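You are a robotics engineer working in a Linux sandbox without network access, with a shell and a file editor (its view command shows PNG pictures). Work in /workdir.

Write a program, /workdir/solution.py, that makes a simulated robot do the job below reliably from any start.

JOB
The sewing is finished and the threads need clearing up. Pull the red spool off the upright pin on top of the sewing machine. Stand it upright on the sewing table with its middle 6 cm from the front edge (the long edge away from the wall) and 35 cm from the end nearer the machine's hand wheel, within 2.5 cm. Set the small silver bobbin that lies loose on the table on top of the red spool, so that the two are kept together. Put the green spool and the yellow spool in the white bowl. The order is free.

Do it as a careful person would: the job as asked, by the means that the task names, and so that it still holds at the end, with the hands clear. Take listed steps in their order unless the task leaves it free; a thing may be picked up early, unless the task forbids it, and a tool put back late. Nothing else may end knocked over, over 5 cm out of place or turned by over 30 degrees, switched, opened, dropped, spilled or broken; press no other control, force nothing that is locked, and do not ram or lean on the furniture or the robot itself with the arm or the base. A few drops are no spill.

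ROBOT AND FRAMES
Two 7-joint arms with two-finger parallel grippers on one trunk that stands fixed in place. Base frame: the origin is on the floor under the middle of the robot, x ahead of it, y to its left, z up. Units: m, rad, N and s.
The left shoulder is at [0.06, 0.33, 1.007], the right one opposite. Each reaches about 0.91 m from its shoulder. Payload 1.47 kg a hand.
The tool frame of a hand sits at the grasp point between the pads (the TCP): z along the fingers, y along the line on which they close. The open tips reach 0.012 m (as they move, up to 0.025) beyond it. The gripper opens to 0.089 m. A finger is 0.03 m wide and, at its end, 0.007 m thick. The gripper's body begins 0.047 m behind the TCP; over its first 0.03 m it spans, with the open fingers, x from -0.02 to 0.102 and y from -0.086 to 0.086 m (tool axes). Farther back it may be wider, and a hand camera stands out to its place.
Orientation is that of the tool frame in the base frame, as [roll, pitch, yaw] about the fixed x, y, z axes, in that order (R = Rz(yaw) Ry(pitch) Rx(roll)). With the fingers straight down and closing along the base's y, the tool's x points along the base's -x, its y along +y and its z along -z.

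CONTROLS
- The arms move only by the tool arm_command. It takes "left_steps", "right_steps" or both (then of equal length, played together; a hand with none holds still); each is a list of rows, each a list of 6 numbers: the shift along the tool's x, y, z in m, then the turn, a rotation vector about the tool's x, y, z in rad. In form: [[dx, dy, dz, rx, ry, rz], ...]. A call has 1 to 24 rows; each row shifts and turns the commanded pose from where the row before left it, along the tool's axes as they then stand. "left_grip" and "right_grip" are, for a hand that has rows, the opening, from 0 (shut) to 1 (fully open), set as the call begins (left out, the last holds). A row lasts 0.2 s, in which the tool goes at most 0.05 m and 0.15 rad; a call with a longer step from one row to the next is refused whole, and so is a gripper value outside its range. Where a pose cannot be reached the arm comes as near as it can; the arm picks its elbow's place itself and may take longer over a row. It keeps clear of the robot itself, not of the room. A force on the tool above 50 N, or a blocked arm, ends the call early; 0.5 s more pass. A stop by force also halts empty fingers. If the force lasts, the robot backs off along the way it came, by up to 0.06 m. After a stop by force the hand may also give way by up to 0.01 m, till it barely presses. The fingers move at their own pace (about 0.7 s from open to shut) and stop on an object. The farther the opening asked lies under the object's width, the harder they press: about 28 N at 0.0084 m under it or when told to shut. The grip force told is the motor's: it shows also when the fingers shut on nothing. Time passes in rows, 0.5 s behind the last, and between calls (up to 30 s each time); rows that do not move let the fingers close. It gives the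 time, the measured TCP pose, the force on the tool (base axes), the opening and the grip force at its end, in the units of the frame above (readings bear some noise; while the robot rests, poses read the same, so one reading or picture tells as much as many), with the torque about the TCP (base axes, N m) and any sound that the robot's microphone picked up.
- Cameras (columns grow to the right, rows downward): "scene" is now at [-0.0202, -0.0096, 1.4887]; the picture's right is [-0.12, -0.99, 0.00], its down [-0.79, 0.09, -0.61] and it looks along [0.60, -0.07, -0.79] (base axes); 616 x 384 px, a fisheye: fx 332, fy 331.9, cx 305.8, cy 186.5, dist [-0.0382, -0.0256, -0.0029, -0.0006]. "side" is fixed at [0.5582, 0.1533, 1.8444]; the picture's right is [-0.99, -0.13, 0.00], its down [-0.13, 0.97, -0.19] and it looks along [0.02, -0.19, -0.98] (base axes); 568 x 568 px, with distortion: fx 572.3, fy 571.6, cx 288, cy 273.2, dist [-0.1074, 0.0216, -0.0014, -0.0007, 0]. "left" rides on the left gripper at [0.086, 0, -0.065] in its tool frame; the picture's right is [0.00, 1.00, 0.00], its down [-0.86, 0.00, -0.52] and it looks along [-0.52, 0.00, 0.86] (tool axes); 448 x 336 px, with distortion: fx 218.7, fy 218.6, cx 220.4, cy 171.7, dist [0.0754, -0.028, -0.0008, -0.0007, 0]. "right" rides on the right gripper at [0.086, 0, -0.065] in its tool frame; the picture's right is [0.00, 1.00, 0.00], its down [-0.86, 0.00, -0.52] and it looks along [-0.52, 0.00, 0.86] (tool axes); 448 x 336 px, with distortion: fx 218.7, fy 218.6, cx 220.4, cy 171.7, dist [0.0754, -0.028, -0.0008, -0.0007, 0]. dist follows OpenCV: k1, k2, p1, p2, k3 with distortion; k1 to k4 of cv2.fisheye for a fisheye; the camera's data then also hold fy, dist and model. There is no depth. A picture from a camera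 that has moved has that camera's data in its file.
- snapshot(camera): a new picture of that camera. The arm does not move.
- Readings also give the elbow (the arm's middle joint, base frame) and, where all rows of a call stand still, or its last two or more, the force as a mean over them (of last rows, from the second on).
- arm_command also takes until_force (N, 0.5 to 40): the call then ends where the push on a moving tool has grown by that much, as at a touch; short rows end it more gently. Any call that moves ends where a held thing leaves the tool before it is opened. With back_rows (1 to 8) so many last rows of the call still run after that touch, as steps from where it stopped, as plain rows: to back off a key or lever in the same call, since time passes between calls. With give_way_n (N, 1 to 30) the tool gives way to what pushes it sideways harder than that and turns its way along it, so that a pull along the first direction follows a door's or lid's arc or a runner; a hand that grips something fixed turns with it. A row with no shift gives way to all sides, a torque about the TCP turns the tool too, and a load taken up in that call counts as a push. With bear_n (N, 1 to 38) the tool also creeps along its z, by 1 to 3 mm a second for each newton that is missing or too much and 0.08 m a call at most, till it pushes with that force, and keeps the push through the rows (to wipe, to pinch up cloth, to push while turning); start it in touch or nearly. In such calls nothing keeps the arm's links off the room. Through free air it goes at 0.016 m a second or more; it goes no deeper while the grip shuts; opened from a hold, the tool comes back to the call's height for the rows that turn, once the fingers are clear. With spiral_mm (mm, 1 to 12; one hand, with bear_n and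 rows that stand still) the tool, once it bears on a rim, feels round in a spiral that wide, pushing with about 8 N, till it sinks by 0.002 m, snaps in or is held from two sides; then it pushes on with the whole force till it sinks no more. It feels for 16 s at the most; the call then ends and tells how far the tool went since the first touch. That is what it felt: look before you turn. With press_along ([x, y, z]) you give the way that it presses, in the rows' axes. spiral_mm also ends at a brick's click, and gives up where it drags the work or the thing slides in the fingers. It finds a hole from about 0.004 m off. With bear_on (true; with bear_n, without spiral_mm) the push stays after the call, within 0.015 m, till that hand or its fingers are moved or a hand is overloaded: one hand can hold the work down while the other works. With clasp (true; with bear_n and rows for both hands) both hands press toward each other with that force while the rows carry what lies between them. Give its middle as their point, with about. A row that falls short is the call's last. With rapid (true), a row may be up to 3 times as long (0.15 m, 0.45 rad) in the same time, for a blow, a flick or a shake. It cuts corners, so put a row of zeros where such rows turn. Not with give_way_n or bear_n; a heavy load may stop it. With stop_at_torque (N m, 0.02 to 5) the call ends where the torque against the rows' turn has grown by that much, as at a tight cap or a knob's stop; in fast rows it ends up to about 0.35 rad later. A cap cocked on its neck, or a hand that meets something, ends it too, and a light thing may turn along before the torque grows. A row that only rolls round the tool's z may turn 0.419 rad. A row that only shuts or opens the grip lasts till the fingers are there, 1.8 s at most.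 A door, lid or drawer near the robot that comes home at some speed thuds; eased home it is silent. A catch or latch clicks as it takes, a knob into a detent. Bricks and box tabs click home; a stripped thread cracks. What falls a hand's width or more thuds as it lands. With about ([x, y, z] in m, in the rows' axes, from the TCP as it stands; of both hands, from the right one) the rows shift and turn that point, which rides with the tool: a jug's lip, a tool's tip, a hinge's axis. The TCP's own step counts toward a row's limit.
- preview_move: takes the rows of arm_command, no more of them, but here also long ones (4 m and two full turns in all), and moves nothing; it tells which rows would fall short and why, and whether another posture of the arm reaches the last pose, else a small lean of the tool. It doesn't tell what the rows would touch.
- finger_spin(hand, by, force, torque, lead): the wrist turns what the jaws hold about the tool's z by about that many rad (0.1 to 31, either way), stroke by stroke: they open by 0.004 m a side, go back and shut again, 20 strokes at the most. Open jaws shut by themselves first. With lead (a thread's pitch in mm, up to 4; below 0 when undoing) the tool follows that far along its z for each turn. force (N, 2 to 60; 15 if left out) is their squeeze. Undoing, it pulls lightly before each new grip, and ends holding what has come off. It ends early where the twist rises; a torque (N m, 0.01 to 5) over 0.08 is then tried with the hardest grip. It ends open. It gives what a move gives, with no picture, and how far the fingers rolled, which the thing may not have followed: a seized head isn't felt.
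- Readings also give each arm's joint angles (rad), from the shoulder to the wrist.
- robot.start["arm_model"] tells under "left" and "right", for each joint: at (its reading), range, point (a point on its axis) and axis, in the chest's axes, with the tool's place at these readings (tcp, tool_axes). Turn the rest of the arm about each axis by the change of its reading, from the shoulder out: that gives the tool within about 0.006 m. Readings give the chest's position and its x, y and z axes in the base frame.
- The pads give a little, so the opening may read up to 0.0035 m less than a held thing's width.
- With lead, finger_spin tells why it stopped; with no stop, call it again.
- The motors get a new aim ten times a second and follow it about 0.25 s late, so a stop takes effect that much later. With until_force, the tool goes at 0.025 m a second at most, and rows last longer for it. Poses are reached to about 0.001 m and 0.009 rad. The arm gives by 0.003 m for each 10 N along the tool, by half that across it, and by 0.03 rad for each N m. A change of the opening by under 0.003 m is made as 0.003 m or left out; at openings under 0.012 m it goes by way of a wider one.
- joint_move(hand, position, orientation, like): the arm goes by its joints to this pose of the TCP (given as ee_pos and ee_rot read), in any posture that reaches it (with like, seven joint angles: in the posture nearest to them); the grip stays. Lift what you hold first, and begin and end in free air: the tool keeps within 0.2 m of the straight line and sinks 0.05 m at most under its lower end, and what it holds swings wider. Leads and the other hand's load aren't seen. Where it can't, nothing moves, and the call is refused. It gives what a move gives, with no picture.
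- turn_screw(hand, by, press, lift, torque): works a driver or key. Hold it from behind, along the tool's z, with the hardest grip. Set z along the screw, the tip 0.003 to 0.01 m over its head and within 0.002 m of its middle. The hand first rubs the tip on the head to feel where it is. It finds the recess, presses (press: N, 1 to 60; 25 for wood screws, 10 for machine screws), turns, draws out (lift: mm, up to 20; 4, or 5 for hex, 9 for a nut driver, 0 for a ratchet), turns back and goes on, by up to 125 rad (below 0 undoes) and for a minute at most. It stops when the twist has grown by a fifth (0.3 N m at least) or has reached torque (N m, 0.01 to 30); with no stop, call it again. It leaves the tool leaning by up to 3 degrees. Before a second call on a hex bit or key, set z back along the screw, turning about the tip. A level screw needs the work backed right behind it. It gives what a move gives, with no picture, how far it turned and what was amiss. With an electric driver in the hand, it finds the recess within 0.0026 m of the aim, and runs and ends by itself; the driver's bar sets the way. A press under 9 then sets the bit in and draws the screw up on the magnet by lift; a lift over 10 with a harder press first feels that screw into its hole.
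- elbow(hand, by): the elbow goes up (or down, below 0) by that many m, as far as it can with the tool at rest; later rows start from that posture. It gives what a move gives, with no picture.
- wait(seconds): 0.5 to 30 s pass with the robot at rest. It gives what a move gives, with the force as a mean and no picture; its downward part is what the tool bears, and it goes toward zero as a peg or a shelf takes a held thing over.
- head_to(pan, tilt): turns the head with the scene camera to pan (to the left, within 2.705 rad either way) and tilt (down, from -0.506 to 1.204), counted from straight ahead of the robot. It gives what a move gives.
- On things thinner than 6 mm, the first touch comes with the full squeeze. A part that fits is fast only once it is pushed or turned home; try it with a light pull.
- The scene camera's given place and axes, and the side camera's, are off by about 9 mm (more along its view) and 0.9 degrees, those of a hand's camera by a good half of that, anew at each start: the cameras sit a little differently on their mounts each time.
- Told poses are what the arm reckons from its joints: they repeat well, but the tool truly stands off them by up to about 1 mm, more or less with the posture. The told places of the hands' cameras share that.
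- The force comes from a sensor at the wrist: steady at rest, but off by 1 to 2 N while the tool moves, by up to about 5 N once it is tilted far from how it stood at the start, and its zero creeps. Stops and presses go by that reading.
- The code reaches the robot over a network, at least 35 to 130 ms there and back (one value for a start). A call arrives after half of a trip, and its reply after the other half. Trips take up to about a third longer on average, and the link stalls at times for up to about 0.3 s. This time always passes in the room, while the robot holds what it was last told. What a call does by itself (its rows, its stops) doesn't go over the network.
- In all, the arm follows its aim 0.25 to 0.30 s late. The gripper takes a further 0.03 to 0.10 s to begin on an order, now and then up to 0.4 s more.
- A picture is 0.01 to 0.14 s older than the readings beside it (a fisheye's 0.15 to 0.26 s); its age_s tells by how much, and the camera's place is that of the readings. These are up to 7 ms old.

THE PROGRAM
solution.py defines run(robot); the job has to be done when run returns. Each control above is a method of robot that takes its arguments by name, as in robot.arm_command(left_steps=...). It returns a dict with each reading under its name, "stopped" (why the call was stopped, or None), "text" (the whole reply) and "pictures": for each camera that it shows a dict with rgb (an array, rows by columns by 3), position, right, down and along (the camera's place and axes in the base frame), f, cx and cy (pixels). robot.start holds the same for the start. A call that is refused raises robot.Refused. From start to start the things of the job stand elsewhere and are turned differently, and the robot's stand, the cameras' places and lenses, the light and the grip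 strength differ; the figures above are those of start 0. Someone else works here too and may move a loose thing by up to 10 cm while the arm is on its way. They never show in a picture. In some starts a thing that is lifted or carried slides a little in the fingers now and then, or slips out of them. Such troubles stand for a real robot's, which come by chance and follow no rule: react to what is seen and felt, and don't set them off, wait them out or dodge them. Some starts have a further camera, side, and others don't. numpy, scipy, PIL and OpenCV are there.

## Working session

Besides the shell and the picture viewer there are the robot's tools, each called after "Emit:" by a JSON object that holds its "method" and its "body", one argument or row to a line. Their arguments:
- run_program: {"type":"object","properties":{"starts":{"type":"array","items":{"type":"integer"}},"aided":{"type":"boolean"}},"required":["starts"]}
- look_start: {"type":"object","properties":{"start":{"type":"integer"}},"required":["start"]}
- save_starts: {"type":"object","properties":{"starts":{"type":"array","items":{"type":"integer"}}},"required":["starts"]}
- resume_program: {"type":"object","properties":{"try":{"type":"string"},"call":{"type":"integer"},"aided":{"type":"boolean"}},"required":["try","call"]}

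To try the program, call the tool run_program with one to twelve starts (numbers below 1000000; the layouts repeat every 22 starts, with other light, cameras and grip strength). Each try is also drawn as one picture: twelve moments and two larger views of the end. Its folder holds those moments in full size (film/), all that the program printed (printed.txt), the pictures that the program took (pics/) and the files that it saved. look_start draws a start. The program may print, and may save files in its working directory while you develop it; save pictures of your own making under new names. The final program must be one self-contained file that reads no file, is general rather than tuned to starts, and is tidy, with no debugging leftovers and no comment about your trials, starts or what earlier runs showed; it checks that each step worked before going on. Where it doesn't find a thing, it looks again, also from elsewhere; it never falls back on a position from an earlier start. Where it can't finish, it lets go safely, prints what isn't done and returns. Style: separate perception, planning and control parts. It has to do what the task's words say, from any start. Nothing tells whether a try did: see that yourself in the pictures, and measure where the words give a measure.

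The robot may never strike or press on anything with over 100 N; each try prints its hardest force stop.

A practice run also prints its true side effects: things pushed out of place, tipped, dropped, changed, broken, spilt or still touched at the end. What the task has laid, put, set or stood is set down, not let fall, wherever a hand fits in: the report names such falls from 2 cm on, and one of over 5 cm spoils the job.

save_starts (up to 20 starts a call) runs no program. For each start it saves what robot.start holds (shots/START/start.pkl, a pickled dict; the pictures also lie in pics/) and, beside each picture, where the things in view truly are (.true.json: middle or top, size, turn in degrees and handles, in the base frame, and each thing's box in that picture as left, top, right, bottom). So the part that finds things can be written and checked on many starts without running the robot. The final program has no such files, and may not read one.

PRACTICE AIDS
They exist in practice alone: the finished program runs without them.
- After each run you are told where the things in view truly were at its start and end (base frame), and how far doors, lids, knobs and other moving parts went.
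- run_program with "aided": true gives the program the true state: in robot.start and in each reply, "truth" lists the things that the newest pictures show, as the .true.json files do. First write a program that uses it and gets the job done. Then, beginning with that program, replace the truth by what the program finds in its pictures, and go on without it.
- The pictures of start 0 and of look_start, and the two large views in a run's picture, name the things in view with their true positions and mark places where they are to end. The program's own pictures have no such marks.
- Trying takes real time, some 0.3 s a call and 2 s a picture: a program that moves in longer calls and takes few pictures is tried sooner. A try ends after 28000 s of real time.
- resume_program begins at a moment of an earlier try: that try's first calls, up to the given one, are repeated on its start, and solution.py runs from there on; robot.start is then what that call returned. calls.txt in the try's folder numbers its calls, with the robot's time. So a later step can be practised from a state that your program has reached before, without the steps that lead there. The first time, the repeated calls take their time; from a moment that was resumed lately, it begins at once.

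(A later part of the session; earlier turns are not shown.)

```bash
cd /workdir && head -c 29000 src/c_percept.py
```

```text
# ======================================================================================
# Perception
# ======================================================================================

def ramp(value, low, high):
    return np.clip((value - low) / (high - low), 0, 1)


def hues(colour):
    """Log ratios red/green and green/blue, which do not depend on brightness."""
    logs = np.log(colour + 8.0)
    return logs[..., 0] - logs[..., 1], logs[..., 1] - logs[..., 2]


def warmth(colour):
    return sum(hues(colour))


def thread_share(colour, name):
    """How surely each pixel shows thread of that colour, from 0 to 1."""
    rg, gb = hues(colour)
    if name == "green":
        return ramp(-rg, 0.08, 0.28) * ramp(gb, -0.05, 0.1)
    if name == "yellow":
        return ramp(gb - rg, 0.22, 0.48) * ramp(rg, -0.05, 0.08) * ramp(gb, 0.4, 0.55)
    return ramp(rg - gb, 0.35, 0.7) * ramp(rg, 0.45, 0.6)


def white_share(colour, level):
    """How surely each pixel is white, given the picture's usual brightness."""
    return ramp(colour.min(-1) / level, 0.75, 1.25)


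def climb(score, start, steps, halvings):
    """Pattern search for the best score."""
    point, steps = np.array(start, float), np.array(steps, float)
    best = score(point)
    for _ in range(halvings + 1):
        for _ in range(12):
            trials = point + np.vstack([np.diag(steps), -np.diag(steps)])
            scores = [score(trial) for trial in trials]
            if max(scores) <= best:
                break
            best, point = max(scores), trials[int(np.argmax(scores))]
        steps /= 2
    return best, point


class Calibration:
    """The table's pose in the base frame and how each camera truly sits on its mount."""

    CAMERAS = ("scene",) + HANDS
    SPREAD = np.array([[0.008, 0.008, 0.012] + [0.016] * 3] + [[0.004, 0.004, 0.008] + [0.007] * 3] * 2)

    def __init__(self):
        self.table = np.array([0.0, 0.0, USUAL_TABLE_HEIGHT, 0.0])  # x, y, z, yaw
        self.mounts = np.zeros((3, 6))                              # shift and turn, camera axes
        self.sightings = []

    def frame(self):
        return self.table[:3], Rotation.from_euler("z", self.table[3]).as_matrix()

    def camera_pose(self, view):
        origin, axes = self.frame()
        mount = self.mounts[self.CAMERAS.index(view.camera)]
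        position = view.told_position + view.told_axes @ mount[:3]
        turned = view.told_axes @ Rotation.from_rotvec(mount[3:]).as_matrix()
        return (position - origin) @ axes, axes.T @ turned

    def locate_table(self, view):
        """Search a wide view for the wooden top with the machine's dark plate on it."""
        self.table, self.sightings = np.array([0.0, 0.0, USUAL_TABLE_HEIGHT, 0.0]), []
        patch = Patch(view, (0.8, 0.0, 0.0), 1.2, 0.005)
        wood = ndimage.uniform_filter(ramp(warmth(patch.colour), 0.25, 0.45) * patch.valid, 3)
        points, normals = edge_samples(view.position, 0.03, every=True)[:2]
        grid = np.array(list(itertools.product(np.arange(0.5, 1.1, 0.01), np.arange(-0.4, 0.5, 0.01))))
        best = -1.0
        for yaw in np.radians(np.arange(-24, 25, 3)):
            turn = Rotation.from_euler("z", yaw).as_matrix()[:2, :2]
            inside, outside = (
                patch.look_up(wood, grid[:, None] + (points + side * normals)[:, :2] @ turn.T)
                for side in (0.018, -0.018))
            scores = (inside - outside).mean(1)
            if scores.max() > best:
                best, found = scores.max(), (*grid[scores.argmax()], USUAL_TABLE_HEIGHT, yaw)
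        self.table = np.array(found)
        return best > 0.3

    def add(self, view, solids):
        """Refine the calibration with the edges of the table and the plate in this view."""
        self.sightings.append(Sighting(view, solids))
        same = [sighting for sighting in self.sightings if sighting.view.camera == view.camera]
        fresh = len(same) <= 3
        for span in (0.024, 0.012, 0.006) if fresh else (0.006,):
            for sighting in same if fresh else same[-1:]:
                sighting.find_edges(span)
            self.solve(span)

    def misfit(self, values):
        """Errors of the edges and the parameters' offsets from their priors, in units of spread."""
        self.table, self.mounts = values[:4], values[4:].reshape(3, 6)
        edges = np.concatenate([sighting.errors() for sighting in self.sightings])
        return edges, np.r_[(self.table[2] - USUAL_TABLE_HEIGHT) / 0.004, (self.mounts / self.SPREAD).ravel()]

    def solve(self, span):
        """Gauss-Newton steps that weigh outlying edges down ever more."""
        values = np.r_[self.table, self.mounts.ravel()]
        for scale in np.geomspace(span / 0.002, 1.0, 5):
            edges, priors = self.misfit(values)
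            errors = np.r_[edges, priors]
            slopes = np.array([np.concatenate(self.misfit(values + 1e-5 * unit)) - errors
                               for unit in np.eye(len(values))]) / 1e-5
            weighted = slopes * np.r_[0.5 / (1 + (edges / scale) ** 2), np.ones(len(priors))]
            values = values - np.linalg.solve(weighted @ slopes.T + 400 * np.eye(len(values)), weighted @ errors)
        self.misfit(values)


class View:
    """One picture, with its camera placed in the table frame by the current calibration."""

    def __init__(self, camera, picture, calibration, hand_solids=()):
        self.camera, self.calibration, self.hand_solids = camera, calibration, hand_solids
        self.image = cv2.GaussianBlur(np.asarray(picture["rgb"], np.float32), (0, 0), 0.6)
        self.level = float(np.median(self.image.max(-1)))
        self.told_position = np.array(picture["position"], float)
        told = np.column_stack([picture[key] for key in ("right", "down", "along")])
        self.told_axes = Rotation.from_matrix(told).as_matrix()
        self.focal = np.array([picture["f"], picture.get("fy", picture["f"])], float)
        self.middle = np.array([picture["cx"], picture["cy"]], float)
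        self.lens = np.array(picture.get("dist", np.zeros(5)), float)
        self.fisheye = picture.get("model") == "fisheye"

    @property
    def position(self):
        return self.calibration.camera_pose(self)[0]

    def in_camera(self, points):
        position, axes = self.calibration.camera_pose(self)
        return (points - position) @ axes

    def project(self, points):
        """Pixels of the points, and whether each lies in the picture."""
        local = self.in_camera(points)
        flat = local[..., :2] / np.maximum(local[..., 2:], 1e-4)
        r = np.maximum(np.linalg.norm(flat, axis=-1, keepdims=True), 1e-9)
        if self.fisheye:
            angle = np.arctan(r)
            bent = flat / r * angle * np.polyval([*self.lens[::-1], 1], angle ** 2)
        else:
            k1, k2, p1, p2, k3 = self.lens
            bent = flat * (np.polyval([k3, k2, k1, 1], r ** 2) + 2 * flat @ [[p2], [p1]])
            bent += r ** 2 * [p2, p1]
        pixels = bent * self.focal + self.middle
        size = np.array(self.image.shape[1::-1])
        return pixels, (r[..., 0] < 1.6) & ((pixels > 1) & (pixels < size - 2)).all(-1)

    def colours(self, points):
        """Colours at a two-dimensional array of points, and whether each lies in the picture."""
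        pixels, inside = self.project(points)
        pixels = np.where(inside[..., None], pixels, 0).astype(np.float32)
        return cv2.remap(self.image, pixels, None, cv2.INTER_LINEAR), inside

    def slant(self, point):
        """Angle between the vertical and the line of sight to a point."""
        offset = self.position - point
        return math.atan2(math.hypot(*offset[:2]), offset[2])

    def blur(self, point):
        """How far off a place may be that is measured in this view."""
        pixel = np.linalg.norm(self.position - point) / self.focal[0]
        return (0.001 + pixel) / max(math.cos(self.slant(point)), 0.2) ** 2

    def sees(self, solid, others):
        """The share of a solid that lies in the picture and is not hidden by the others."""
        if self.position[2] < solid.outline[:, 2].max() + 0.02:
            return 0.0
        patch = Patch(self, solid.centre, 0.09, 0.0015, others)
        outline = patch.fill(patch.blank(), solid.outline) > 0
        return (outline & patch.valid).sum() / max(outline.sum(), 1)

    def finger_outlines(self):
        origin, axes = self.calibration.frame()
        return [(outline - origin) @ axes for outline in self.hand_solids]


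class Patch:
    """A view redrawn on a square of a level plane, as if seen from straight above."""

    def __init__(self, view, centre, half, step, solids=()):
        self.view, self.height, self.step = view, centre[2], step
        self.eye = view.position
        self.corner = np.array(centre[:2]) - half
        ticks = np.arange(0, 2 * half, step)
        self.xy = self.corner + np.stack(np.meshgrid(ticks, ticks), -1)
        self.colour, self.valid = view.colours(
            np.dstack([self.xy, np.full(self.xy.shape[:2], self.height)]))
        hidden = self.blank()
        for outline in [solid.outline for solid in solids] + view.finger_outlines():
            low, high = outline[:, 2].min(), outline[:, 2].max()
            if high > self.height + 0.003 and low < self.eye[2]:
                self.fill(hidden, np.c_[outline[:, :2], np.maximum(outline[:, 2], self.height)])
        self.valid &= cv2.dilate(hidden, None, iterations=math.ceil(0.002 / step)) == 0

    def blank(self):
        return np.zeros(self.valid.shape, np.uint8)

    def cells(self, points):
        """Grid coordinates at which the points are seen."""
        drop = np.maximum(self.eye[2] - points[..., 2:], 0.004)
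        seen = self.eye + (points - self.eye) * (self.eye[2] - self.height) / drop
        return (seen[..., :2] - self.corner) / self.step

    def fill(self, canvas, points, value=1):
        corners = np.round(np.clip(self.cells(points), -3e4, 3e4) * 8).astype(np.int32)
        return cv2.fillConvexPoly(canvas, cv2.convexHull(corners), value, shift=3)

    def look_up(self, layer, xy):
        cells = np.clip(np.round((xy - self.corner) / self.step).astype(int), 0, len(layer) - 1)
        return layer[cells[..., 1], cells[..., 0]]

    def covers(self, xs, ys, margin=0.0):
        x, y = self.xy[..., 0], self.xy[..., 1]
        return (x > xs[0] - margin) & (x < xs[1] + margin) & (y > ys[0] - margin) & (y < ys[1] + margin)

    def surroundings(self, outline, gap):
        """The visible part of a band that runs around an outline at some gap."""
        distance = ndimage.distance_transform_edt(outline == 0) * self.step
        return self.valid & (distance > gap) & (distance < gap + 0.007)

    def raised(self, xy, height):
        """The point at that height which is seen at xy in the patch."""
        share = (self.eye[2] - height) / (self.eye[2] - self.height)
        return np.r_[self.eye[:2] + (xy - self.eye[:2]) * share, height]


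def edge_samples(eye, spacing, every=False):
    """Points on the outlines of the table and the plate, with level normals toward the wood."""
    points, normals = [], []
    for bounds, wood_inside in (((TABLE_X, TABLE_Y), True), ((PLATE_X, PLATE_Y), False)):
        for across, end in itertools.product((0, 1), (0, 1)):
            inward = np.eye(3)[across] * (1 - 2 * end)
            line = bounds[across][end]
            eye_inside = (eye[across] - line) * inward[across] > 0
            if wood_inside and not (eye_inside or every):
                continue
            height = -0.004 if wood_inside else PLATE_TOP if eye_inside else 0.0015
            low, high = bounds[1 - across]
            for along in np.arange(low + 0.015, high - 0.012, spacing * (2 if wood_inside else 1)):
                points.append((line, along, height) if across == 0 else (along, line, height))
                normals.append(inward if wood_inside else -inward)
    return np.array(points), np.array(normals)


class Sighting:
    """Lines of sight of one view to where the wood ends, each paired with a modelled edge."""

    def __init__(self, view, solids):
        self.view, self.solids = view, solids
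        self.rays = self.points = self.normals = np.zeros((0, 3))

    def find_edges(self, span):
        view = self.view
        points, normals = edge_samples(view.position, 0.02)
        pixel = np.linalg.norm(points - view.position, axis=1) / view.focal[0]
        offsets = np.linspace(-1, 1, 61) * (span + 3 * pixel[:, None])
        lines = points[:, None] + offsets[..., None] * normals[:, None]
        strips = [view.colours(lines + shift * np.cross(normals, UP)[:, None])
                  for shift in np.linspace(-0.006, 0.006, 7)]
        colour = np.mean([strip[0] for strip in strips], 0)
        plan = Patch(view, (0.0, 0.11, 0.0), 0.52, 0.004, self.solids)
        usable = (strips[3][1] & plan.look_up(plan.valid, lines[..., :2])).all(1)
        other, wood = colour[:, :8].mean(1), colour[:, -8:].mean(1)
        usable &= (warmth(wood) > 0.1) & (warmth(wood) - warmth(other) > 0.12)
        ratio = np.maximum(other[:, 0] / (other[:, 2] + 1), 1.0)
        profile = colour[..., 0] - ratio[:, None] * colour[..., 2]
        found = []
        for index in np.flatnonzero(usable):
            blur = pixel[index] / (offsets[index, 1] - offsets[index, 0])
            slope = ndimage.gaussian_filter1d(profile[index], blur, order=1, mode="nearest")
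            weights = np.maximum(slope - 0.5 * slope.max(), 0)
            weights *= np.abs(np.arange(len(slope)) - slope.argmax()) < 3 * blur
            found.append((weights + 1e-9) @ lines[index] / (weights + 1e-9).sum())
        rays = view.in_camera(np.reshape(found, (-1, 3)))
        self.rays = rays / np.linalg.norm(rays, axis=1, keepdims=True)
        self.points, self.normals = points[usable], normals[usable]

    def errors(self):
        position, axes = self.view.calibration.camera_pose(self.view)
        rays = self.rays @ axes.T
        lengths = (self.points[:, 2] - position[2]) / rays[:, 2]
        errors = ((position + lengths[:, None] * rays - self.points) * self.normals).sum(1)
        return errors / np.hypot(0.0006, 0.6 * lengths / self.view.focal[0])


def blobs(patch, mask):
    """Middle and area of each connected part of a mask, the largest first."""
    count, _, stats, middles = cv2.connectedComponentsWithStats(mask.astype(np.uint8))
    order = sorted(range(1, count), key=lambda index: -stats[index, cv2.CC_STAT_AREA])
    return [(patch.corner + middles[index] * patch.step,
             stats[index, cv2.CC_STAT_AREA] * patch.step ** 2) for index in order]


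class SpoolFit:
    """Scores poses of a spool by how well its outline explains a patch."""

    # Flange, thread and cap, each as rings of (distance from the spool's middle, radius).
    PARTS = (((-0.0235, 0.0145), (-0.0215, 0.0145)),
             ((-0.0215, 0.0112), (-0.0145, 0.0133), (0.0195, 0.0133), (0.025, 0.0098)),
             ((0.025, 0.008), (0.028, 0.008)))

    def __init__(self, patch, name, on_white=False):
        self.patch = patch
        self.thread = (2 * thread_share(patch.colour, name) - 1) * patch.valid
        white = 2 * white_share(patch.colour, patch.view.level) - 1
        self.cap = white * patch.valid * (0.0 if on_white else 1.0)
        self.flange = np.maximum(self.cap, 0)

    def labels(self, spool):
        ring = circle(0.0, spool.axis, 1.0)
        canvas = self.patch.blank()
        parts = list(enumerate(self.PARTS, 1))
        for label, rings in parts if spool.axis @ (self.patch.eye - spool.centre) > 0 else parts[::-1]:
            self.patch.fill(canvas, np.vstack([spool.at(z) + r * ring for z, r in rings]), label)
        return canvas

    def score(self, spool):
        labels = self.labels(spool)
        return sum(layer[labels == label].sum()
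                   for label, layer in enumerate((self.flange, self.thread, self.cap), 1))

    def quality(self, spool):
        """How well the thread fills its outline and nothing around it, and the share that is visible."""
        labels = self.labels(spool)
        inside, around = self.patch.valid & (labels == 2), self.patch.surroundings(labels, 0.004)
        if not inside.any():
            return 0.0, 0.0
        stray = (self.thread[around] > 0).sum() / max(around.sum(), 1)
        return (self.thread[inside] > 0).mean() - stray, inside.sum() / (labels == 2).sum()


def fit_spool(view, name, point, support, solids, bowl=None):
    """Fit a standing or lying spool around a point; gives it and the share of it that is seen."""
    patch = Patch(view, point, 0.055, 0.0006 if view.camera in HANDS else 0.0012, solids)
    if bowl is not None:
        patch.valid &= patch.fill(patch.blank(), bowl.rim) > 0
    fit = SpoolFit(patch, name, on_white=bowl is not None)

    def standing(values):
        return Thing(name, np.r_[values, support + SPOOL.half])

    def lying(values):
        return Thing(name, np.r_[values[:2], support + 0.0143], heading(values[2]))

    score, values = climb(lambda v: fit.score(standing(v)),
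                          patch.raised(point[:2], support + SPOOL.half)[:2], (0.004, 0.004), 4)
    spool = standing(values)
    if support < PIN_SEAT:
        xy = patch.raised(point[:2], support + 0.0143)[:2]
        angle = max(np.arange(0, math.tau, math.tau / 16), key=lambda a: fit.score(lying([*xy, a])))
        other, values = max((climb(lambda v: fit.score(lying(v)), [*xy, a], (0.003, 0.003, 0.2), 3)
                             for a in (angle, angle + math.pi)), key=lambda result: result[0])
        # Seen aslant, a spool that lies along the line of sight looks like a standing one.
        if other - score > (0.06 if view.slant(point) < 0.5 else 0.4) * abs(score):
            spool = lying(values)
    match, visible = fit.quality(spool)
    return (spool, visible) if match > 0.5 else (None, 0.0)


def spool_on_pin(view, name):
    seat = (PIN_SEAT + SPOOL.half) * UP
    if view.position[2] > seat[2] + 0.05:
        patch = Patch(view, seat, 0.035, 0.001)
        for xy, area in blobs(patch, patch.valid & (thread_share(patch.colour, name) > 0.5))[:1]:
            spool, visible = fit_spool(view, name, np.r_[xy, seat[2]], PIN_SEAT, ())
            if spool is not None and area > 2e-4 and np.linalg.norm(spool.centre[:2]) < 0.012:
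                return spool, visible
    return None, 0.0


def find_spool(plan, name, bowl, solids):
    """A spool in the bowl or on the table, and the share of it that is seen."""
    view = plan.view
    mask = plan.valid & plan.covers(TABLE_X, TABLE_Y, 0.03) & (thread_share(plan.colour, name) > 0.5)
    for xy, area in blobs(plan, ndimage.binary_opening(mask, np.ones((2, 2))))[:3]:
        if not 1.2e-4 < area < 4e-3:
            continue
        point = plan.raised(xy, Bowl.FLOOR + SPOOL.half)
        if bowl is not None and bowl.holds(point):
            spool, visible = fit_spool(view, name, point, Bowl.FLOOR, solids, bowl)
            return (spool, visible) if spool is not None else (Thing(name, point), 0.5)
        hiding = solids + ([] if bowl is None else [bowl])
        spool, visible = fit_spool(view, name, np.r_[xy, plan.height], ground_height(xy), hiding)
        if spool is not None and within(spool.centre, TABLE_X, TABLE_Y, 0.01):
            return spool, visible
    return None, 0.0


def outline_contrast(patch, points, gap):
    """Mean colour step across a closed outline, and the share of the outline that is seen."""
    cells = patch.cells(points)
    normals = np.roll(cells, 1, 0) - np.roll(cells, -1, 0)
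    normals = normals[:, ::-1] * (1, -1) / (np.linalg.norm(normals, axis=1, keepdims=True) + 1e-9)
    sides = (cells + np.array([-1, 1])[:, None, None] * normals * gap / patch.step).astype(np.float32)
    colour = cv2.remap(patch.colour, sides, None, cv2.INTER_LINEAR)
    seen = cv2.remap(patch.valid.astype(np.uint8), sides, None, cv2.INTER_NEAREST).all(0)
    steps = np.linalg.norm(np.log((colour[0] + 8) / (colour[1] + 8)), axis=1)
    steps += 2 * np.abs(warmth(colour[0]) - warmth(colour[1]))
    return np.where(seen, np.tanh(steps), 0.2).mean(), seen.mean()


def find_bowl(view, solids):
    """The bowl, as a large white disc on the table, and the share of its rim that is seen."""
    patch = Patch(view, (0.0, 0.11, Bowl.HEIGHT), 0.52, 0.004, solids)
    pale = ramp(warmth(patch.colour), 0.45, 0.3) * ramp(patch.colour.min(-1) / view.level, 0.5, 0.8)
    white = (pale * (0.5 + white_share(patch.colour, view.level)) - 0.4) * patch.valid
    radius = np.hypot(*np.mgrid[-24:25, -24:25]) * patch.step
    inner, ring = radius < Bowl.RADIUS, (radius > Bowl.RADIUS) & (radius < Bowl.RADIUS + 0.02)
    response = cv2.filter2D(white.astype(np.float32), -1, inner / inner.sum() - ring / ring.sum())
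    response[~patch.covers(TABLE_X, TABLE_Y, -0.02)] = 0
    if response.max() < 0.3:
        return None, 0.0
    xy = patch.xy.reshape(-1, 2)[response.argmax()]
    patch = Patch(view, (*xy, Bowl.HEIGHT), 0.11, 0.001, solids)
    gap = max(0.002, 1.2 * np.linalg.norm(patch.eye - Bowl(xy).centre) / view.focal[0])
    starts = xy + np.array(list(itertools.product(np.arange(-0.018, 0.019, 0.003), repeat=2)))

    def contrast(values):
        return outline_contrast(patch, Bowl(values).rim, gap)

    start = max(starts, key=lambda values: contrast(values)[0])
    score, xy = climb(lambda values: contrast(values)[0], start, (0.002, 0.002), 2)
    return (Bowl(xy), contrast(xy)[1]) if score > 0.45 else (None, 0.0)


def bare_wood(patch):
    """The part of a patch in which only the table's top is to be seen."""
    top, plate = (patch.fill(patch.blank(), box.outline[1::2]) for box in (TABLE, PLATE))
    margin = math.ceil(0.002 / patch.step)
    return patch.valid & (cv2.erode(top & ~plate, None, iterations=margin) > 0)


class BobbinFit:
    """Scores poses of a bobbin by how well its outline covers what is greyer than the wood."""

    # Two flanges and the core, each as (from, to, radius) along the axis.
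    PARTS = ((-0.006, -0.0048, BOBBIN.radius), (-0.005, 0.005, 0.005), (0.0048, 0.006, BOBBIN.radius))

    def __init__(self, patch, xy):
        self.patch, self.wood = patch, bare_wood(patch)
        warm = warmth(patch.colour)
        near = self.wood & (np.linalg.norm(patch.xy - xy, axis=-1) < 0.012)
        usual = np.median(warm[self.wood]) if near.any() else 0.0
        self.contrast = usual - np.percentile(warm[near], 20) if near.any() else 0.0
        self.grey = (2 * ramp((usual - warm) / max(self.contrast, 0.1), 0.3, 0.7) - 1) * self.wood

    def outline(self, bobbin):
        ring, canvas = circle(0.0, bobbin.axis, 1.0), self.patch.blank()
        for *ends, radius in self.PARTS:
            self.patch.fill(canvas, np.vstack([bobbin.at(end) + radius * ring for end in ends]))
        return canvas > 0

    def score(self, bobbin):
        return self.grey[self.outline(bobbin)].sum()

    def quality(self, bobbin):
        """How grey it is within the outline and wooden around it, and the share that is visible."""
        outline = self.outline(bobbin)
        inside, around = self.wood & outline, self.wood & self.patch.surroundings(outline, 0.002)
        if inside.sum() <= 0.35 * outline.sum() or not around.any():
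            return 0.0, 0.0
        match = (self.grey[inside] > 0).mean() - 2 * (self.grey[around] > 0).mean()
        return match * min(self.contrast / 0.15, 1.0), self.patch.valid[outline].mean()


def fit_bobbin(view, point, solids):
    """Fit a bobbin, flat or on its rim, around a point; gives it, its match and its visible share."""
    patch = Patch(view, point, 0.036, 0.0005, solids)
    fit = BobbinFit(patch, point[:2])

    def flat(values):
        return Thing("bobbin", np.r_[values, BOBBIN.half])

    def on_rim(values):
        return Thing("bobbin", np.r_[values[:2], BOBBIN.radius], heading(values[2]))

    score, values = climb(lambda v: fit.score(flat(v)), patch.raised(point[:2], BOBBIN.half)[:2],
                          (0.002, 0.002), 3)
    bobbin, xy = flat(values), patch.raised(point[:2], BOBBIN.radius)[:2]
    if fit.quality(bobbin)[0] < 0.85:
        other, values = max((climb(lambda v: fit.score(on_rim(v)), [*xy, angle], (0.002, 0.002, 0.3), 3)
                             for angle in np.arange(0, math.pi, math.pi / 4)), key=lambda result: result[0])
        if other - score > 0.12 * abs(score):
            bobbin = on_rim(values)
    return (bobbin, *fit.quality(bobbin))


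def find_bobbin(view, solids):
    """The bobbin, as a small grey spot on the wood, and the share of it that is seen."""
    patch = Patch(view, (-0.05, -0.03, 1.5 * BOBBIN.half), 0.36, 0.0012, solids)
    wood = bare_wood(patch) & (np.linalg.norm(patch.xy - patch.eye[:2], axis=-1) < 0.4)
    radius = np.hypot(*np.mgrid[-20:21, -20:21]) * patch.step
    warm = (warmth(patch.colour) * wood).astype(np.float32)
    means = []
    for kernel in (radius < 0.009, (radius > 0.015) & (radius < 0.024)):
        kernel = kernel / kernel.sum()
        share = cv2.filter2D(wood.astype(np.float32), -1, kernel)
        means.append(np.where(share > 0.3, cv2.filter2D(warm, -1, kernel) / (share + 1e-6), np.nan))
    response = np.nan_to_num(means[1] - means[0]) * wood
    peaks = np.flatnonzero((response == ndimage.maximum_filter(response, 21)) & (response > 0.08))
    fits = [fit_bobbin(view, np.r_[patch.xy.reshape(-1, 2)[peak], patch.height], solids)
            for peak in sorted(peaks, key=lambda index: -response.flat[index])[:6]]
    fits = [fit for fit in fits if fit[1] > 0.55 and fit[2] > 0.8]
    return max(fits, key=lambda fit: fit[1] * fit[2])[::2] if fits else (None, 0.0)


def bobbin_on_spool(view, spool):
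    """The bobbin, if a grey disc that is wider than the spool's cap lies on a standing spool."""
    top = spool.at(SPOOL.half + 2 * BOBBIN.half)
    patch = Patch(view, top, 0.036, 0.0005)
    warm = warmth(patch.colour)
    radius = np.linalg.norm(patch.xy - top[:2], axis=-1)
    grey = patch.valid & (warm < np.percentile(warm[radius < 0.014], 15) + 0.15)

    def disc(xy):
        return circle(np.r_[xy, top[2]], UP, BOBBIN.radius, 32)

    def greyness(xy):
        return grey[patch.fill(patch.blank(), disc(xy)) > 0].mean()

    def score(xy):
        return greyness(xy) + outline_contrast(patch, disc(xy), 0.0012)[0]

    ticks = np.arange(-0.008, 0.009, 0.004)
    start = max((top[:2] + shift for shift in itertools.product(ticks, ticks)), key=score)
    best, xy = climb(score, start, (0.002, 0.002), 2)
    DEBUG.append((greyness(xy), best - greyness(xy)))
    return Thing("bobbin", np.r_[xy, top[2] - BOBBIN.half]) if greyness(xy) > 0.8 and best > 1.35 else None


def held_bobbin(view, bobbin, azimuth):
    """The bobbin in the hand, which may have slid along the pads from where it was gripped."""
    top = bobbin.at(BOBBIN.half)
    patch = Patch(view, top, 0.03, 0.0004)

    def score(slide):
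        rim = circle(top + slide * heading(azimuth), UP, BOBBIN.radius, 48)
        return outline_contrast(patch, rim, 0.0008)[0] - 4 * abs(slide)

    slide = max(np.arange(-0.012, 0.0121, 0.0004), key=score)
    DEBUG.append((slide, score(slide)))
    return replace(bobbin, centre=bobbin.centre + slide * heading(azimuth)) if score(slide) > 0.33 else bobbin


DEBUG = []


class Scene:
    """What is known of the bowl, the spools and the bobbin."""

    def __init__(self):
        self.things, self.errors = {}, {}

    @property
    def bowl(self):
        return self.things.get("bowl")

    def solids(self, *but):
        return [thing.solid() for name, thing in self.things.items() if name not in but]

    def expect(self, thing):
        """Take it that a thing is there until a picture shows it."""
        self.things[thing.name], self.errors[thing.name] = thing, 0.004

    def forget(self, name):
        self.things.pop(name, None)

    def note(self, view, thing, visible):
        """Keep a sighting if it is sharp enough or shows that the thing has moved."""
        if thing is None or visible < 0.4:
            return False
        error = view.blur(thing.centre) / visible ** 2
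        known = self.things.get(thing.name)
        if (known is None or error < max(self.errors[thing.name], 0.004)
                or np.linalg.norm(thing.centre - known.centre) > 2.5 * error):
            self.things[thing.name], self.errors[thing.name] = thing, error
        return True

    def update(self, view, held=None):
        """Take in a view; gives the names of the things that it shows."""
        hiding = MACHINE + ([] if held is None else [held.solid(0.006)])
        seen = {"bowl"} if self.note(view, *find_bowl(view, hiding)) else set()
        plan = Patch(view, (0.0, 0.11, 0.03), 0.52, 0.002, hiding)
        for name in SPOOLS:
            if held is None or name != held.name:
                found = spool_on_pin(view, name) if name == "red" else (None, 0.0)
                if s
```

```bash
cd /workdir && tail -c +29001 src/c_percept.py
```

```text
elf.note(view, *(found if found[1] else find_spool(plan, name, self.bowl, hiding))):
                    seen.add(name)
        if view.camera in HANDS and (held is None or held.name != "bobbin"):
            if self.note(view, *self.seek_bobbin(view, hiding)):
                seen.add("bobbin")
        return seen

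    def seek_bobbin(self, view, hiding):
        """Look on the red spool, then where the bobbin was, and if it has gone, everywhere."""
        red, known = self.things.get("red"), self.things.get("bobbin")
        if (red is not None and red.upright and red.bottom < 0.01 and view.slant(red.centre) < 0.65
                and view.sees(red.solid(), hiding + self.solids("red", "bobbin")) > 0.9):
            bobbin = bobbin_on_spool(view, red)
            if bobbin is not None:
                return bobbin, 1.0
            if known is not None and known.bottom > SPOOL.half:
                known = self.forget("bobbin")
        hiding = hiding + [thing.solid(0.002) for name, thing in self.things.items() if name != "bobbin"]
        if known is not None:
            if known.bottom > SPOOL.half or view.blur(known.centre) > 0.006:
                return None, 0.0
            bobbin, match, visible = fit_bobbin(view, known.centre, hiding)
            if match > 0.5:
                return bobbin, visible
            if view.sees(known.solid(), hiding) < 0.9:
                return None, 0.0
            self.forget("bobbin")
        return find_bobbin(view, hiding)
```

```bash
cd /workdir && cat src/d_plan.py src/e_ctrl.py
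```

```text
# ======================================================================================
# Planning
# ======================================================================================

ARM_REACH = 0.649      # from the shoulder to the wrist
LEAST_ROOM = 0.004     # between the hand and anything that it is not meant to touch
GOOD_ROOM = 0.018
APPROACH_PLAY = 0.019  # how much wider than a thing the jaws are on the way to it
RELEASE_PLAY = 0.013


@dataclass
class Grasp:
    hand: str
    pose: np.ndarray
    hover: np.ndarray   # where the straight approach begins
    lifted: np.ndarray
    cost: float


@dataclass
class Placement:
    pose: np.ndarray
    above: np.ndarray   # where the straight descent begins
    look: np.ndarray    # from where the camera sees the spot past the held thing
    cost: float


@dataclass
class Spot:
    """Where a thing may be set down."""
    foot: np.ndarray
    cost: float = 0.0
    rise: float = 0.012       # of the descent
    upright: bool = True      # if not, the thing may also lean or lie
    aside: tuple = (0.0, 0.0)  # shift of the foot: distance, and direction from the hand's azimuth


def between(start, end, step, turn):
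    """Evenly spaced poses from start to end, both included."""
    change = end - start
    count = max(1, math.ceil(np.linalg.norm(change[:3]) / step), math.ceil(np.hypot(*change[3:]) / turn))
    return np.linspace(start, end, count + 1)


def viewpoint(aim, distance, azimuth, tilt):
    """The pose from which the hand's camera looks at a point of the table from that distance."""
    pose = np.array([*aim, 0.0, math.radians(azimuth), math.radians(tilt)])
    sight = np.array([-0.52, 0.0, 0.855])
    return shifted(pose, -tool_axes(pose) @ (CAMERA_IN_TOOL + distance * sight))


def grasp_pose(point, tip_height, azimuth, tilt, width):
    """The pose that has the pads around a point and their lowest corners at that height."""
    pose = np.array([point[0], point[1], tip_height, azimuth, tilt])
    side = 1.0 if tilt >= 0 else -1.0
    corner = tool_axes(pose) @ (-side * FINGER_HALF_WIDTH, 0.0, finger_tip(width))
    behind = side * 0.012 * (1 - abs(tilt) / (math.pi / 4))
    return shifted(pose, -corner - behind * heading(azimuth))


class Planner:
    """Chooses grasps, placements and routes that are in reach and clear of the obstacles."""

    def __init__(self, shoulders, loose):
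        self.shoulders = shoulders
        self.solids = MACHINE + BOLTS + ROOM + list(loose)

    def room(self, poses, opening=None, held=None):
        """Least gap between the obstacles and the hand, or what it holds, at each pose."""
        spheres = np.vstack(([] if opening is None else [hand_spheres(opening)])
                            + ([] if held is None else [held_points(held)]))
        flat = np.reshape(poses, (-1, 5))
        points = flat[:, None, :3] + spheres[:, :3] @ tool_axes(flat).transpose(0, 2, 1)
        radii = spheres[:, 3]
        low, high = points.min((0, 1)) - 0.08, points.max((0, 1)) + 0.08
        # The height of the table is known well, so the finger tips may come closer to it.
        gaps = (np.minimum(TABLE.distance(points), PLATE.distance(points)) - radii)
        gaps *= np.where(radii > 0, 1.0, 7.0)
        for solid in self.solids:
            if (solid.outline.min(0) < high).all() and (solid.outline.max(0) > low).all():
                gaps = np.minimum(gaps, solid.distance(points) - radii)
        return gaps.min(1).reshape(np.shape(poses)[:-1])

    def bearing(self, hand, point):
        offset = point[:2] - self.shoulders[hand][:2]
        return math.atan2(offset[1], offset[0])

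    def slack(self, hand, poses):
        """How far the arm is from being stretched out or folded up at each pose."""
        offset = poses[..., :3] - self.shoulders[hand]
        along = tool_axes(poses)[..., 2]
        out = offset / np.linalg.norm(offset, axis=-1, keepdims=True) + 1.2 * UP
        out -= along * (out * along).sum(-1, keepdims=True)
        out /= np.linalg.norm(out, axis=-1, keepdims=True) + 1e-9
        span = np.linalg.norm(offset - WRIST_BACK * along - WRIST_OFFSET * out, axis=-1)
        return np.minimum(ARM_REACH - span, span - 0.19)

    def strain(self, hand, pose):
        """Cost of a pose for the arm; infinite where it is out of reach."""
        slack = self.slack(hand, pose)
        if slack < 0.012:
            return math.inf
        return (pose[3] - self.bearing(hand, pose)) ** 2 + 20 * max(0.0, 0.06 - slack)

    @staticmethod
    def tightness(room):
        return 120 * max(0.0, GOOD_ROOM - room) if room >= LEAST_ROOM else math.inf

    def grasp_poses(self, hand, thing):
        """Ways to put the jaws across a thing's axis, each with a cost of its own."""
        bearing, kind = self.bearing(hand, thing.centre), thing.kind
        if thing.upright:
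            azimuths, tilts = bearing + np.radians(np.arange(-90, 91, 10)), np.arange(0, 81, 8)
            holds = [(0.0, kind.tip_height, 0.0)]
            if kind is BOBBIN:
                holds.append((0.0, PLATE_TOP + kind.tip_height, 1.0))
        else:
            along = math.atan2(thing.axis[1], thing.axis[0]) - bearing
            azimuths = [bearing + wrap(along + half_turn) for half_turn in (0, math.pi)]
            azimuths = [azimuth for azimuth in azimuths if abs(azimuth - bearing) < 2.7]
            tilts = np.arange(-32, 73, 8)
            holds = [(0.0, 0.003, 0.0), (0.35 * kind.half, 0.003, 0.1), (0.0, 0.009, 0.6)]
        for azimuth, tilt, (along, height, cost) in itertools.product(azimuths, np.radians(tilts), holds):
            pose = grasp_pose(thing.at(along), thing.bottom + height, azimuth, tilt, kind.width)
            yield pose, cost + 1.5 * (tilt - 0.6) ** 2 + HANDS.index(hand)

    def grasps(self, hand, thing):
        """All clear grasps of a thing by one hand, the best first."""
        opening = thing.kind.width + APPROACH_PLAY
        rise = 0.045 if thing.bottom > PIN_SEAT / 2 else 0.015
        found = []
        for pose, cost in self.grasp_poses(hand, thing):
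            lifted = shifted(pose, rise * UP)
            cost += max(self.strain(hand, pose), self.strain(hand, lifted))
            if cost == math.inf:
                continue
            room = self.room(between(pose, lifted, 0.015, 1.0), opening).min()
            if room < LEAST_ROOM:
                continue
            back = -tool_axes(pose)[:, 2]
            for detour, way in enumerate((back + 0.4 * UP, UP, back - 0.6 * back[2] * UP + 1e-3 * UP)):
                hover = shifted(pose, 0.06 * way / np.linalg.norm(way))
                least = min(room, self.room(between(pose, hover, 0.012, 1.0), opening).min())
                if least >= LEAST_ROOM and self.slack(hand, hover) > 0.012:
                    found.append(Grasp(hand, pose, hover, lifted, cost + 0.2 * detour + self.tightness(least)))
                    if least > 0.9 * room:
                        break
        return sorted(found, key=lambda grasp: grasp.cost)

    def placements(self, hand, held, spots, pose, keep=0.2):
        """All clear ways to set down a thing that is held at that pose, the best first."""
        found = []
        erect = math.atan2(held.axis[0], -held.axis[2])
        for spot in spots:
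            tilts = [erect] if -0.6 < erect < 1.62 else []
            if not spot.upright:
                tilts += [tilt for tilt in np.radians((8, 24, 40)) if abs(tilt - erect) > 0.2]
            azimuths = self.bearing(hand, spot.foot) + np.radians(np.arange(-75, 76, 15))
            for azimuth, tilt in itertools.product(azimuths, tilts):
                end = np.array([0.0, 0.0, 0.0, azimuth, tilt])
                thing = held.from_tool(end)
                foot = spot.foot + spot.aside[0] * heading(azimuth + spot.aside[1])
                end[:3] = foot - (*thing.centre[:2], thing.bottom)
                above = shifted(end, spot.rise * UP)
                look = shifted(above, 0.012 * UP - 0.04 * heading(azimuth))
                cost = spot.cost + keep * (azimuth - pose[3]) ** 2 + 3 * min(abs(tilt - erect), 0.6)
                cost += max(self.strain(hand, end), self.strain(hand, above))
                if cost < math.inf:
                    found.append(Placement(end, above, look, cost))
        if not found:
            return []
        ends, aboves, looks = (np.array([getattr(place, name) for place in found])
                               for name in ("pose", "above", "look"))
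        way_in = np.stack([shifted(ends, 0.01 * UP), (shifted(ends, 0.01 * UP) + aboves) / 2, aboves, looks])
        way_out = np.stack([shifted(ends, height * UP) for height in (0.0, 0.02, 0.05)] + [aboves, looks])
        rooms = np.minimum(self.room(way_out, held.kind.width + RELEASE_PLAY).min(0),
                           2.5 * self.room(way_in, held=held).min(0))
        found = [replace(place, cost=place.cost + self.tightness(room)) for place, room in zip(found, rooms)]
        return sorted((place for place in found if place.cost < math.inf), key=lambda place: place.cost)

    def route(self, hand, start, goal, opening, held=None):
        """Poses of a clear way to the goal. A load stays low and over the table where it can."""
        nodes = [start, goal] + [
            shifted(end, up * UP - back * heading(end[3])) for end in (start, goal)
            for up, back in itertools.product((0.0, 0.03, 0.07, 0.14), (0.0, 0.05, 0.11)) if up or back]
        low = min(start[2], goal[2])
        for point in itertools.product((-0.32, -0.2, -0.16, -0.12), np.arange(-0.35, 0.36, 0.07),
                                       (low, low + 0.05, low + 0.11, 0.32)):
            done, left = (np.linalg.norm(end[:3] - point) for end in (start, goal))
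            nodes.append(np.r_[point, start[3:] + (goal[3:] - start[3:]) * done / (done + left + 1e-9)])
        nodes = np.array(nodes)
        rooms = self.room(nodes, opening, held)
        usable = (rooms > GOOD_ROOM) & (self.slack(hand, nodes) > 0.02)
        usable[:2] = True
        nodes, rooms = nodes[usable], rooms[usable]
        lengths = np.linalg.norm((nodes[:, None] - nodes) * (1, 1, 1, 0.1, 0.1), axis=-1)
        risks = np.ones(len(nodes))
        if held is not None:
            beyond = np.maximum(TABLE_X[0] + 0.015 - nodes[:, 0], 0)
            risks += 25 * np.maximum(nodes[:, 2] - low, 0) + 200 * beyond
        costs = lengths * (risks[:, None] + risks) / 2 + 0.03
        checked = set()
        for _ in range(400):
            total, before = dijkstra(costs, indices=0, return_predecessors=True)
            if not np.isfinite(total[1]):
                break
            chain = [1]
            while chain[0] != 0:
                chain.insert(0, before[chain[0]])
            for a, b in zip(chain, chain[1:]):
                if (a, b) not in checked:
                    if not self.is_clear(hand, nodes[[a, b]], rooms[[a, b]], opening, held):
                        costs[a, b] = costs[b, a] = 0  # no edge
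                        break
                    checked.add((a, b))
            else:
                return list(nodes[chain[1:]])
        return None

    def is_clear(self, hand, ends, rooms, opening, held):
        """Whether a straight move keeps good room, or at least what its tight ends have."""
        poses = between(*ends, 0.01, 0.06)
        gone = np.linalg.norm(poses[:, None, :3] - ends[:, :3], axis=-1)
        needed = np.minimum((rooms - 0.002 + 0.1 * gone).min(1), 0.014)
        return (self.slack(hand, poses[1:]) > 0.005).all() and (self.room(poses, opening, held) >= needed).all()


def bowl_spots(bowl):
    """Spots in the bowl; the far side first, so that the near side stays free."""
    return [Spot(bowl.centre + (Bowl.FLOOR + height) * UP, cost + 0.15 * abs(direction),
                 Bowl.HEIGHT - Bowl.FLOOR - height + 0.012, False, (distance, direction))
            for distance, height, cost in ((0.018, 0.0, 0.0), (0.029, 0.008, 2.0), (0.015, 0.026, 5.0))
            for direction in np.radians(np.arange(-135, 181, 45))]


def red_spots():
    """The red spool's spot, and a few close by in case it is tight there."""
    return [Spot(RED_SPOT + (x, y, 0.0), 70 * math.hypot(x, y))
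            for x, y in ((0, 0), (0, -0.012), (0, 0.012), (0.012, 0), (-0.012, 0))]


def spare_spots(others, near, upright):
    """Open places on the table, away from the red spool's spot, nearest first."""
    feet = [np.array([x, y, 0.0]) for x in (-0.175, -0.135) for y in np.arange(-0.29, 0.2, 0.04)]
    feet = [foot for foot in feet if np.linalg.norm(foot - RED_SPOT) > 0.08
            and all(solid.distance(foot + 0.03 * UP) > 0.05 for solid in others)]
    feet.sort(key=lambda foot: np.linalg.norm(foot[:2] - near[:2]))
    return [Spot(foot, 3 * np.linalg.norm(foot[:2] - near[:2]), upright=upright) for foot in feet[:6]]


# ======================================================================================
# Control
# ======================================================================================

FULL_OPENING = 0.0887
READY_POSITION = {"right": (0.44, -0.40, 1.10), "left": (0.44, 0.42, 1.10)}
READY_AXES = tool_axes([0.0, 0.0, 0.0, 0.0, math.radians(30)])
READY_JOINTS = np.array([-0.2, -0.7, 0.0, 2.45, 0.15, 0.95, -0.25])


class Body:
    """The robot's arms and cameras, addressed in the table frame."""

    def __init__(self, robot, calibration):
        self.robot, self.calibration, self.readings = robot, calibration, robot.start

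    def call(self, name, **arguments):
        try:
            reply = getattr(self.robot, name)(**arguments)
        except self.robot.Refused as refusal:
            raise Trouble(f"{name} was refused: {refusal}") from refusal
        if "left_ee_pos" in reply:
            self.readings = reply
        return reply

    def to_table(self, point):
        origin, axes = self.calibration.frame()
        return (np.array(point) - origin) @ axes

    def shoulders(self):
        chest = np.array(self.readings["chest position"])
        return {hand: self.to_table(chest + self.robot.start["arm_model"][hand]["point"][0])
                for hand in HANDS}

    def tool(self, hand):
        """Position and axes of the tool in the base frame."""
        return (np.array(self.readings[f"{hand}_ee_pos"]),
                Rotation.from_euler("xyz", self.readings[f"{hand}_ee_rot"]).as_matrix())

    def as_pose(self, hand, position, axes):
        position, axes = self.to_table(position), self.calibration.frame()[1].T @ axes
        out = position - self.shoulders()[hand]
        bearing = math.atan2(out[1], out[0])
        azimuth = bearing + wrap(math.atan2(axes[0, 1], -axes[1, 1]) - bearing)
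        return np.r_[position, azimuth, math.atan2(axes[:, 2] @ heading(azimuth), -axes[2, 2])]

    def pose(self, hand):
        return self.as_pose(hand, *self.tool(hand))

    def ready_pose(self, hand):
        return self.as_pose(hand, READY_POSITION[hand], READY_AXES)

    def opening(self, hand):
        return self.readings[f"{hand}_gripper_width"]

    def rows(self, hand, poses):
        """Steps in the tool's own axes that lead from where it is through the poses."""
        origin, frame = self.calibration.frame()
        position, axes = self.tool(hand)
        rows = []
        for pose in poses:
            new_position, new_axes = origin + frame @ pose[:3], frame @ tool_axes(pose)
            turn = Rotation.from_matrix(axes.T @ new_axes).as_rotvec()
            rows.append([float(value) for value in (*((new_position - position) @ axes), *turn)])
            position, axes = new_position, new_axes
        return rows

    def reaches(self, hand, path):
        """Whether the arm can follow the path from its present posture."""
        corners = [self.pose(hand), *path]
        for turn in (0.4, 0.8, 1.6):
            poses = [pose for ends in zip(corners, corners[1:]) for pose in between(*ends, 0.5, turn)[1:]]
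            if len(poses) <= 24:
                break
        reply = self.call("preview_move", **{f"{hand}_steps": self.rows(hand, poses[:24])})
        return "fall short" not in reply["text"]

    def move(self, hand, target, step=0.035, touch=None):
        """Go straight to a pose. With touch (N), stop at a contact and tell whether there was one."""
        options = {} if touch is None else {"until_force": touch}
        poses = between(self.pose(hand), target, step, min(0.11, 5 * step))[1:]
        for first in range(0, len(poses), 24):
            rows = self.rows(hand, poses[first:first + 24])
            stopped = self.call("arm_command", **{f"{hand}_steps": rows}, **options)["stopped"]
            if stopped and touch is not None:
                return True
            if stopped:
                raise Trouble(f"the {hand} hand {stopped}")
        error = self.pose(hand) - target
        if np.linalg.norm(error[:3]) > 0.006 or np.abs(error[3:]).max() > 0.05:
            raise Trouble(f"the {hand} hand fell short of its pose")
        return False

    def settle(self, hand, target):
        """Go to a pose close by, to within a fraction of a millimetre."""
        for _ in range(3):
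            self.move(hand, target, step=0.01)
            if np.linalg.norm((self.pose(hand) - target)[:3]) < 0.0007:
                break

    def set_opening(self, hand, opening):
        grip = min(opening / FULL_OPENING, 1.0)
        self.call("arm_command", **{f"{hand}_steps": [[0.0] * 6], f"{hand}_grip": grip})

    def grips(self, hand, kind):
        return -0.0035 < self.opening(hand) - kind.width < 0.0045

    def unwind(self, hand):
        """Take the ready pose by the joints, with the elbow up and the wrist in mid range."""
        if (np.abs(self.readings[f"{hand}_joint angles"] - READY_JOINTS).max() > 0.45
                or np.linalg.norm(self.tool(hand)[0] - READY_POSITION[hand]) > 0.03):
            self.call("joint_move", hand=hand, position=list(READY_POSITION[hand]),
                      orientation=Rotation.from_matrix(READY_AXES).as_euler("xyz").tolist(),
                      like=READY_JOINTS.tolist())

    def view(self, camera):
        picture = self.call("snapshot", camera=camera)["pictures"][camera]
        fingers = []
        if camera in HANDS:
            position, axes = self.tool(camera)
            fingers = [position + outline @ axes.T for outline in finger_outlines(self.opening(camera))]
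        return View(camera, picture, self.calibration, fingers)
```

```bash
cd /workdir && cat dev/f_aided.py
```

```text
import time,pickle
SURVEY = {"right": [((-0.10, -0.22), 0.36, 0, 35), ((-0.15, -0.2), 0.25, -50, 35),
                    ((-0.12, -0.12), 0.27, 70, 45), ((-0.10, 0.0), 0.30, 20, 60)],
          "left": [((-0.13, 0.15), 0.36, 0, 40), ((-0.15, 0.2), 0.27, 45, 40), ((-0.13, 0.0), 0.27, -70, 45),((-0.10, 0.05), 0.30, -20, 60)]}
class Rec:
    def __init__(s,r): s.r=r; s.start=r.start; s.Refused=r.Refused; s.log=[('start','',{},dict(r.start,pictures={}))]; s.tag=''
    def __getattr__(s,n):
        def f(**k):
            o=getattr(s.r,n)(**k); s.log.append((n,s.tag,k,o))
            if n=='preview_move' and 'short' in o['text']: print('   preview',o['text'][:170])
            if n=='joint_move': print('   jm',o['stopped'],o[k['hand']+'_joint angles'],o['time'])
            if o.get('stopped') and 'as was asked' not in o['stopped']: print('   STOP',n,o['stopped'][:200])
            return o
        return f
def run(robot):
    np.set_printoptions(precision=3,suppress=True,linewidth=200)
    rec=Rec(robot); cal=Calibration(); b=Body(rec,cal); things={}; W={}
    def look(c,tag):
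        rec.tag=tag; b.view(c); T=rec.log[-1][3]['truth']
        for t in T:
            if t['name']=='sewing table' and not W: cal.table=np.array([t['centre'][0],t['centre'][1]-0.11,0.76,0]); W['ok']=1
        sp=[t for t in T if t['name']=='thread spool']
        for t in T:
            if t['name']=='batter bowl': W['bowl']=Bowl(b.to_table(t['centre']))
            if t['name']=='bobbin': things['bobbin']=Thing('bobbin',b.to_table(t['centre']))
        if len(sp)==3 and 'red' not in things:
            for n,t in zip(('green','yellow','red'),sorted(sp,key=lambda t:(t['centre'][2]>0.9,t['centre'][0]))): things[n]=Thing(n,b.to_table(t['centre']))
        elif 'red' in things:
            for t in sp:
                c=b.to_table(t['centre']); n=min(SPOOLS,key=lambda n:np.linalg.norm(things[n].centre-c))
                if np.linalg.norm(things[n].centre-c)>0.01: print('   MOVED',tag,n,c-things[n].centre,t['tilt'])
                things[n]=Thing(n,c)
    def planner(wo=None,w2=None): return Planner(b.shoulders(),[W['bowl']]+[t.solid() for n,t in things.items() if n not in(wo,w2)])
    def go(h,p,held=None):
        t=time.time(); path=planner(held and held.name).route(h,b.pose(h),p,b.opening(h),held)
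        if path is None: raise Trouble('no route')
        if len(path)>1: print('   route',[q[:3] for q in path],round(time.time()-t,1))
        for q in path: b.move(h,q,0.02 if held else 0.035)
    def park(h): go(h,b.ready_pose(h)); print('   q',b.readings[h+'_joint angles']); b.unwind(h); look('scene','park')
    def transfer(n,spots):
        P=planner(n); th=things[n]; t=time.time()
        G=sorted(P.grasps('right',th)+P.grasps('left',th),key=lambda g:g.cost); best=[]; seen=set()
        for g in G:
            key=(g.hand,round(g.pose[4],2))
            if key in seen or (best and g.cost>min(x[0] for x in best)): continue
            seen.add(key); pl=planner(n,'red' if n=='bobbin' else None).placements(g.hand,th.in_tool(g.pose),spots(),g.pose)
            if pl: best.append((g.cost+pl[0].cost,g,pl[0]))
        print(n,th.centre,len(G),'plan',round(time.time()-t,1))
        for c,g,pl in sorted(best,key=lambda x:x[0]):
            h=g.hand; print('  ',h,round(c,2),g.pose[:3],np.degrees(g.pose[3:]).round(),'->',pl.pose[:3],np.degrees(pl.pose[3:]).round(),'room',P.room(g.pose,th.kind.width+APPROACH_PLAY))
            if b.reaches(h,[g.hover,g.pose,g.lifted,pl.look,pl.above,pl.pose]): break
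        b.set_opening(h,th.kind.width+APPROACH_PLAY); go(h,g.hover); look(h,n+'hover')
        d=things[n].centre-th.centre
        if np.linalg.norm(d)>0.008: return transfer(n,spots)
        if b.move(h,g.pose,0.005,touch=4): print('   touch on approach',b.pose(h)-g.pose)
        look(h,n+'at'); b.set_opening(h,0); held=th.in_tool(b.pose(h)); print('   w',b.opening(h))
        try:
            b.move(h,g.lifted,0.01); things[n]=held.from_tool(b.pose(h)); look(h,n+'lift'); go(h,pl.look,held); things[n]=held.from_tool(b.pose(h)); e=things[n].centre; look(h,n+'look'); print('   slide',things[n].centre-e)
            held=things[n].in_tool(b.pose(h)); pl=planner(n,'red' if n=='bobbin' else None).placements(h,held,spots(),b.pose(h),2.0)[0]
            b.settle(h,pl.above); things[n]=held.from_tool(b.pose(h)); look(h,n+'above')
            b.move(h,shifted(pl.pose,0.008*UP),0.01); tch=b.move(h,shifted(pl.pose,-0.01*UP),0.0015,touch=3); print('   down',tch,(b.pose(h)-pl.pose)[:3],b.readings[h+'_contact_force'],b.opening(h))
            things[n]=held.from_tool(b.pose(h))
        except Trouble as t: print('   TROUBLE',t,b.pose(h),b.opening(h)); look(h,'slip')
        b.set_opening(h,th.kind.width+RELEASE_PLAY); b.move(h,shifted(b.pose(h),0.05*UP),0.01); look(h,n+'left'); print('   at',things[n].centre); park(h)
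    try:
        b.call('head_to',pan=0.0,tilt=0.85); b.unwind('left'); b.unwind('right'); look('scene','first')
        for h in HANDS:
            for v in SURVEY[h]: go(h,viewpoint(*v)); look(h,'survey')
            park(h)
        for n in('green','yellow'): transfer(n,lambda:bowl_spots(W['bowl']))
        transfer('red',red_spots)
        transfer('bobbin',lambda:[Spot(things['red'].at(SPOOL.half))])
        for v in [((-0.175,-0.015),0.25,20,60),((-0.175,-0.015),0.25,20,35)]: go('right',viewpoint(*v)); look('right','end')
        park('right')
    finally: pickle.dump(rec.log,open('log.pkl','wb'))
```

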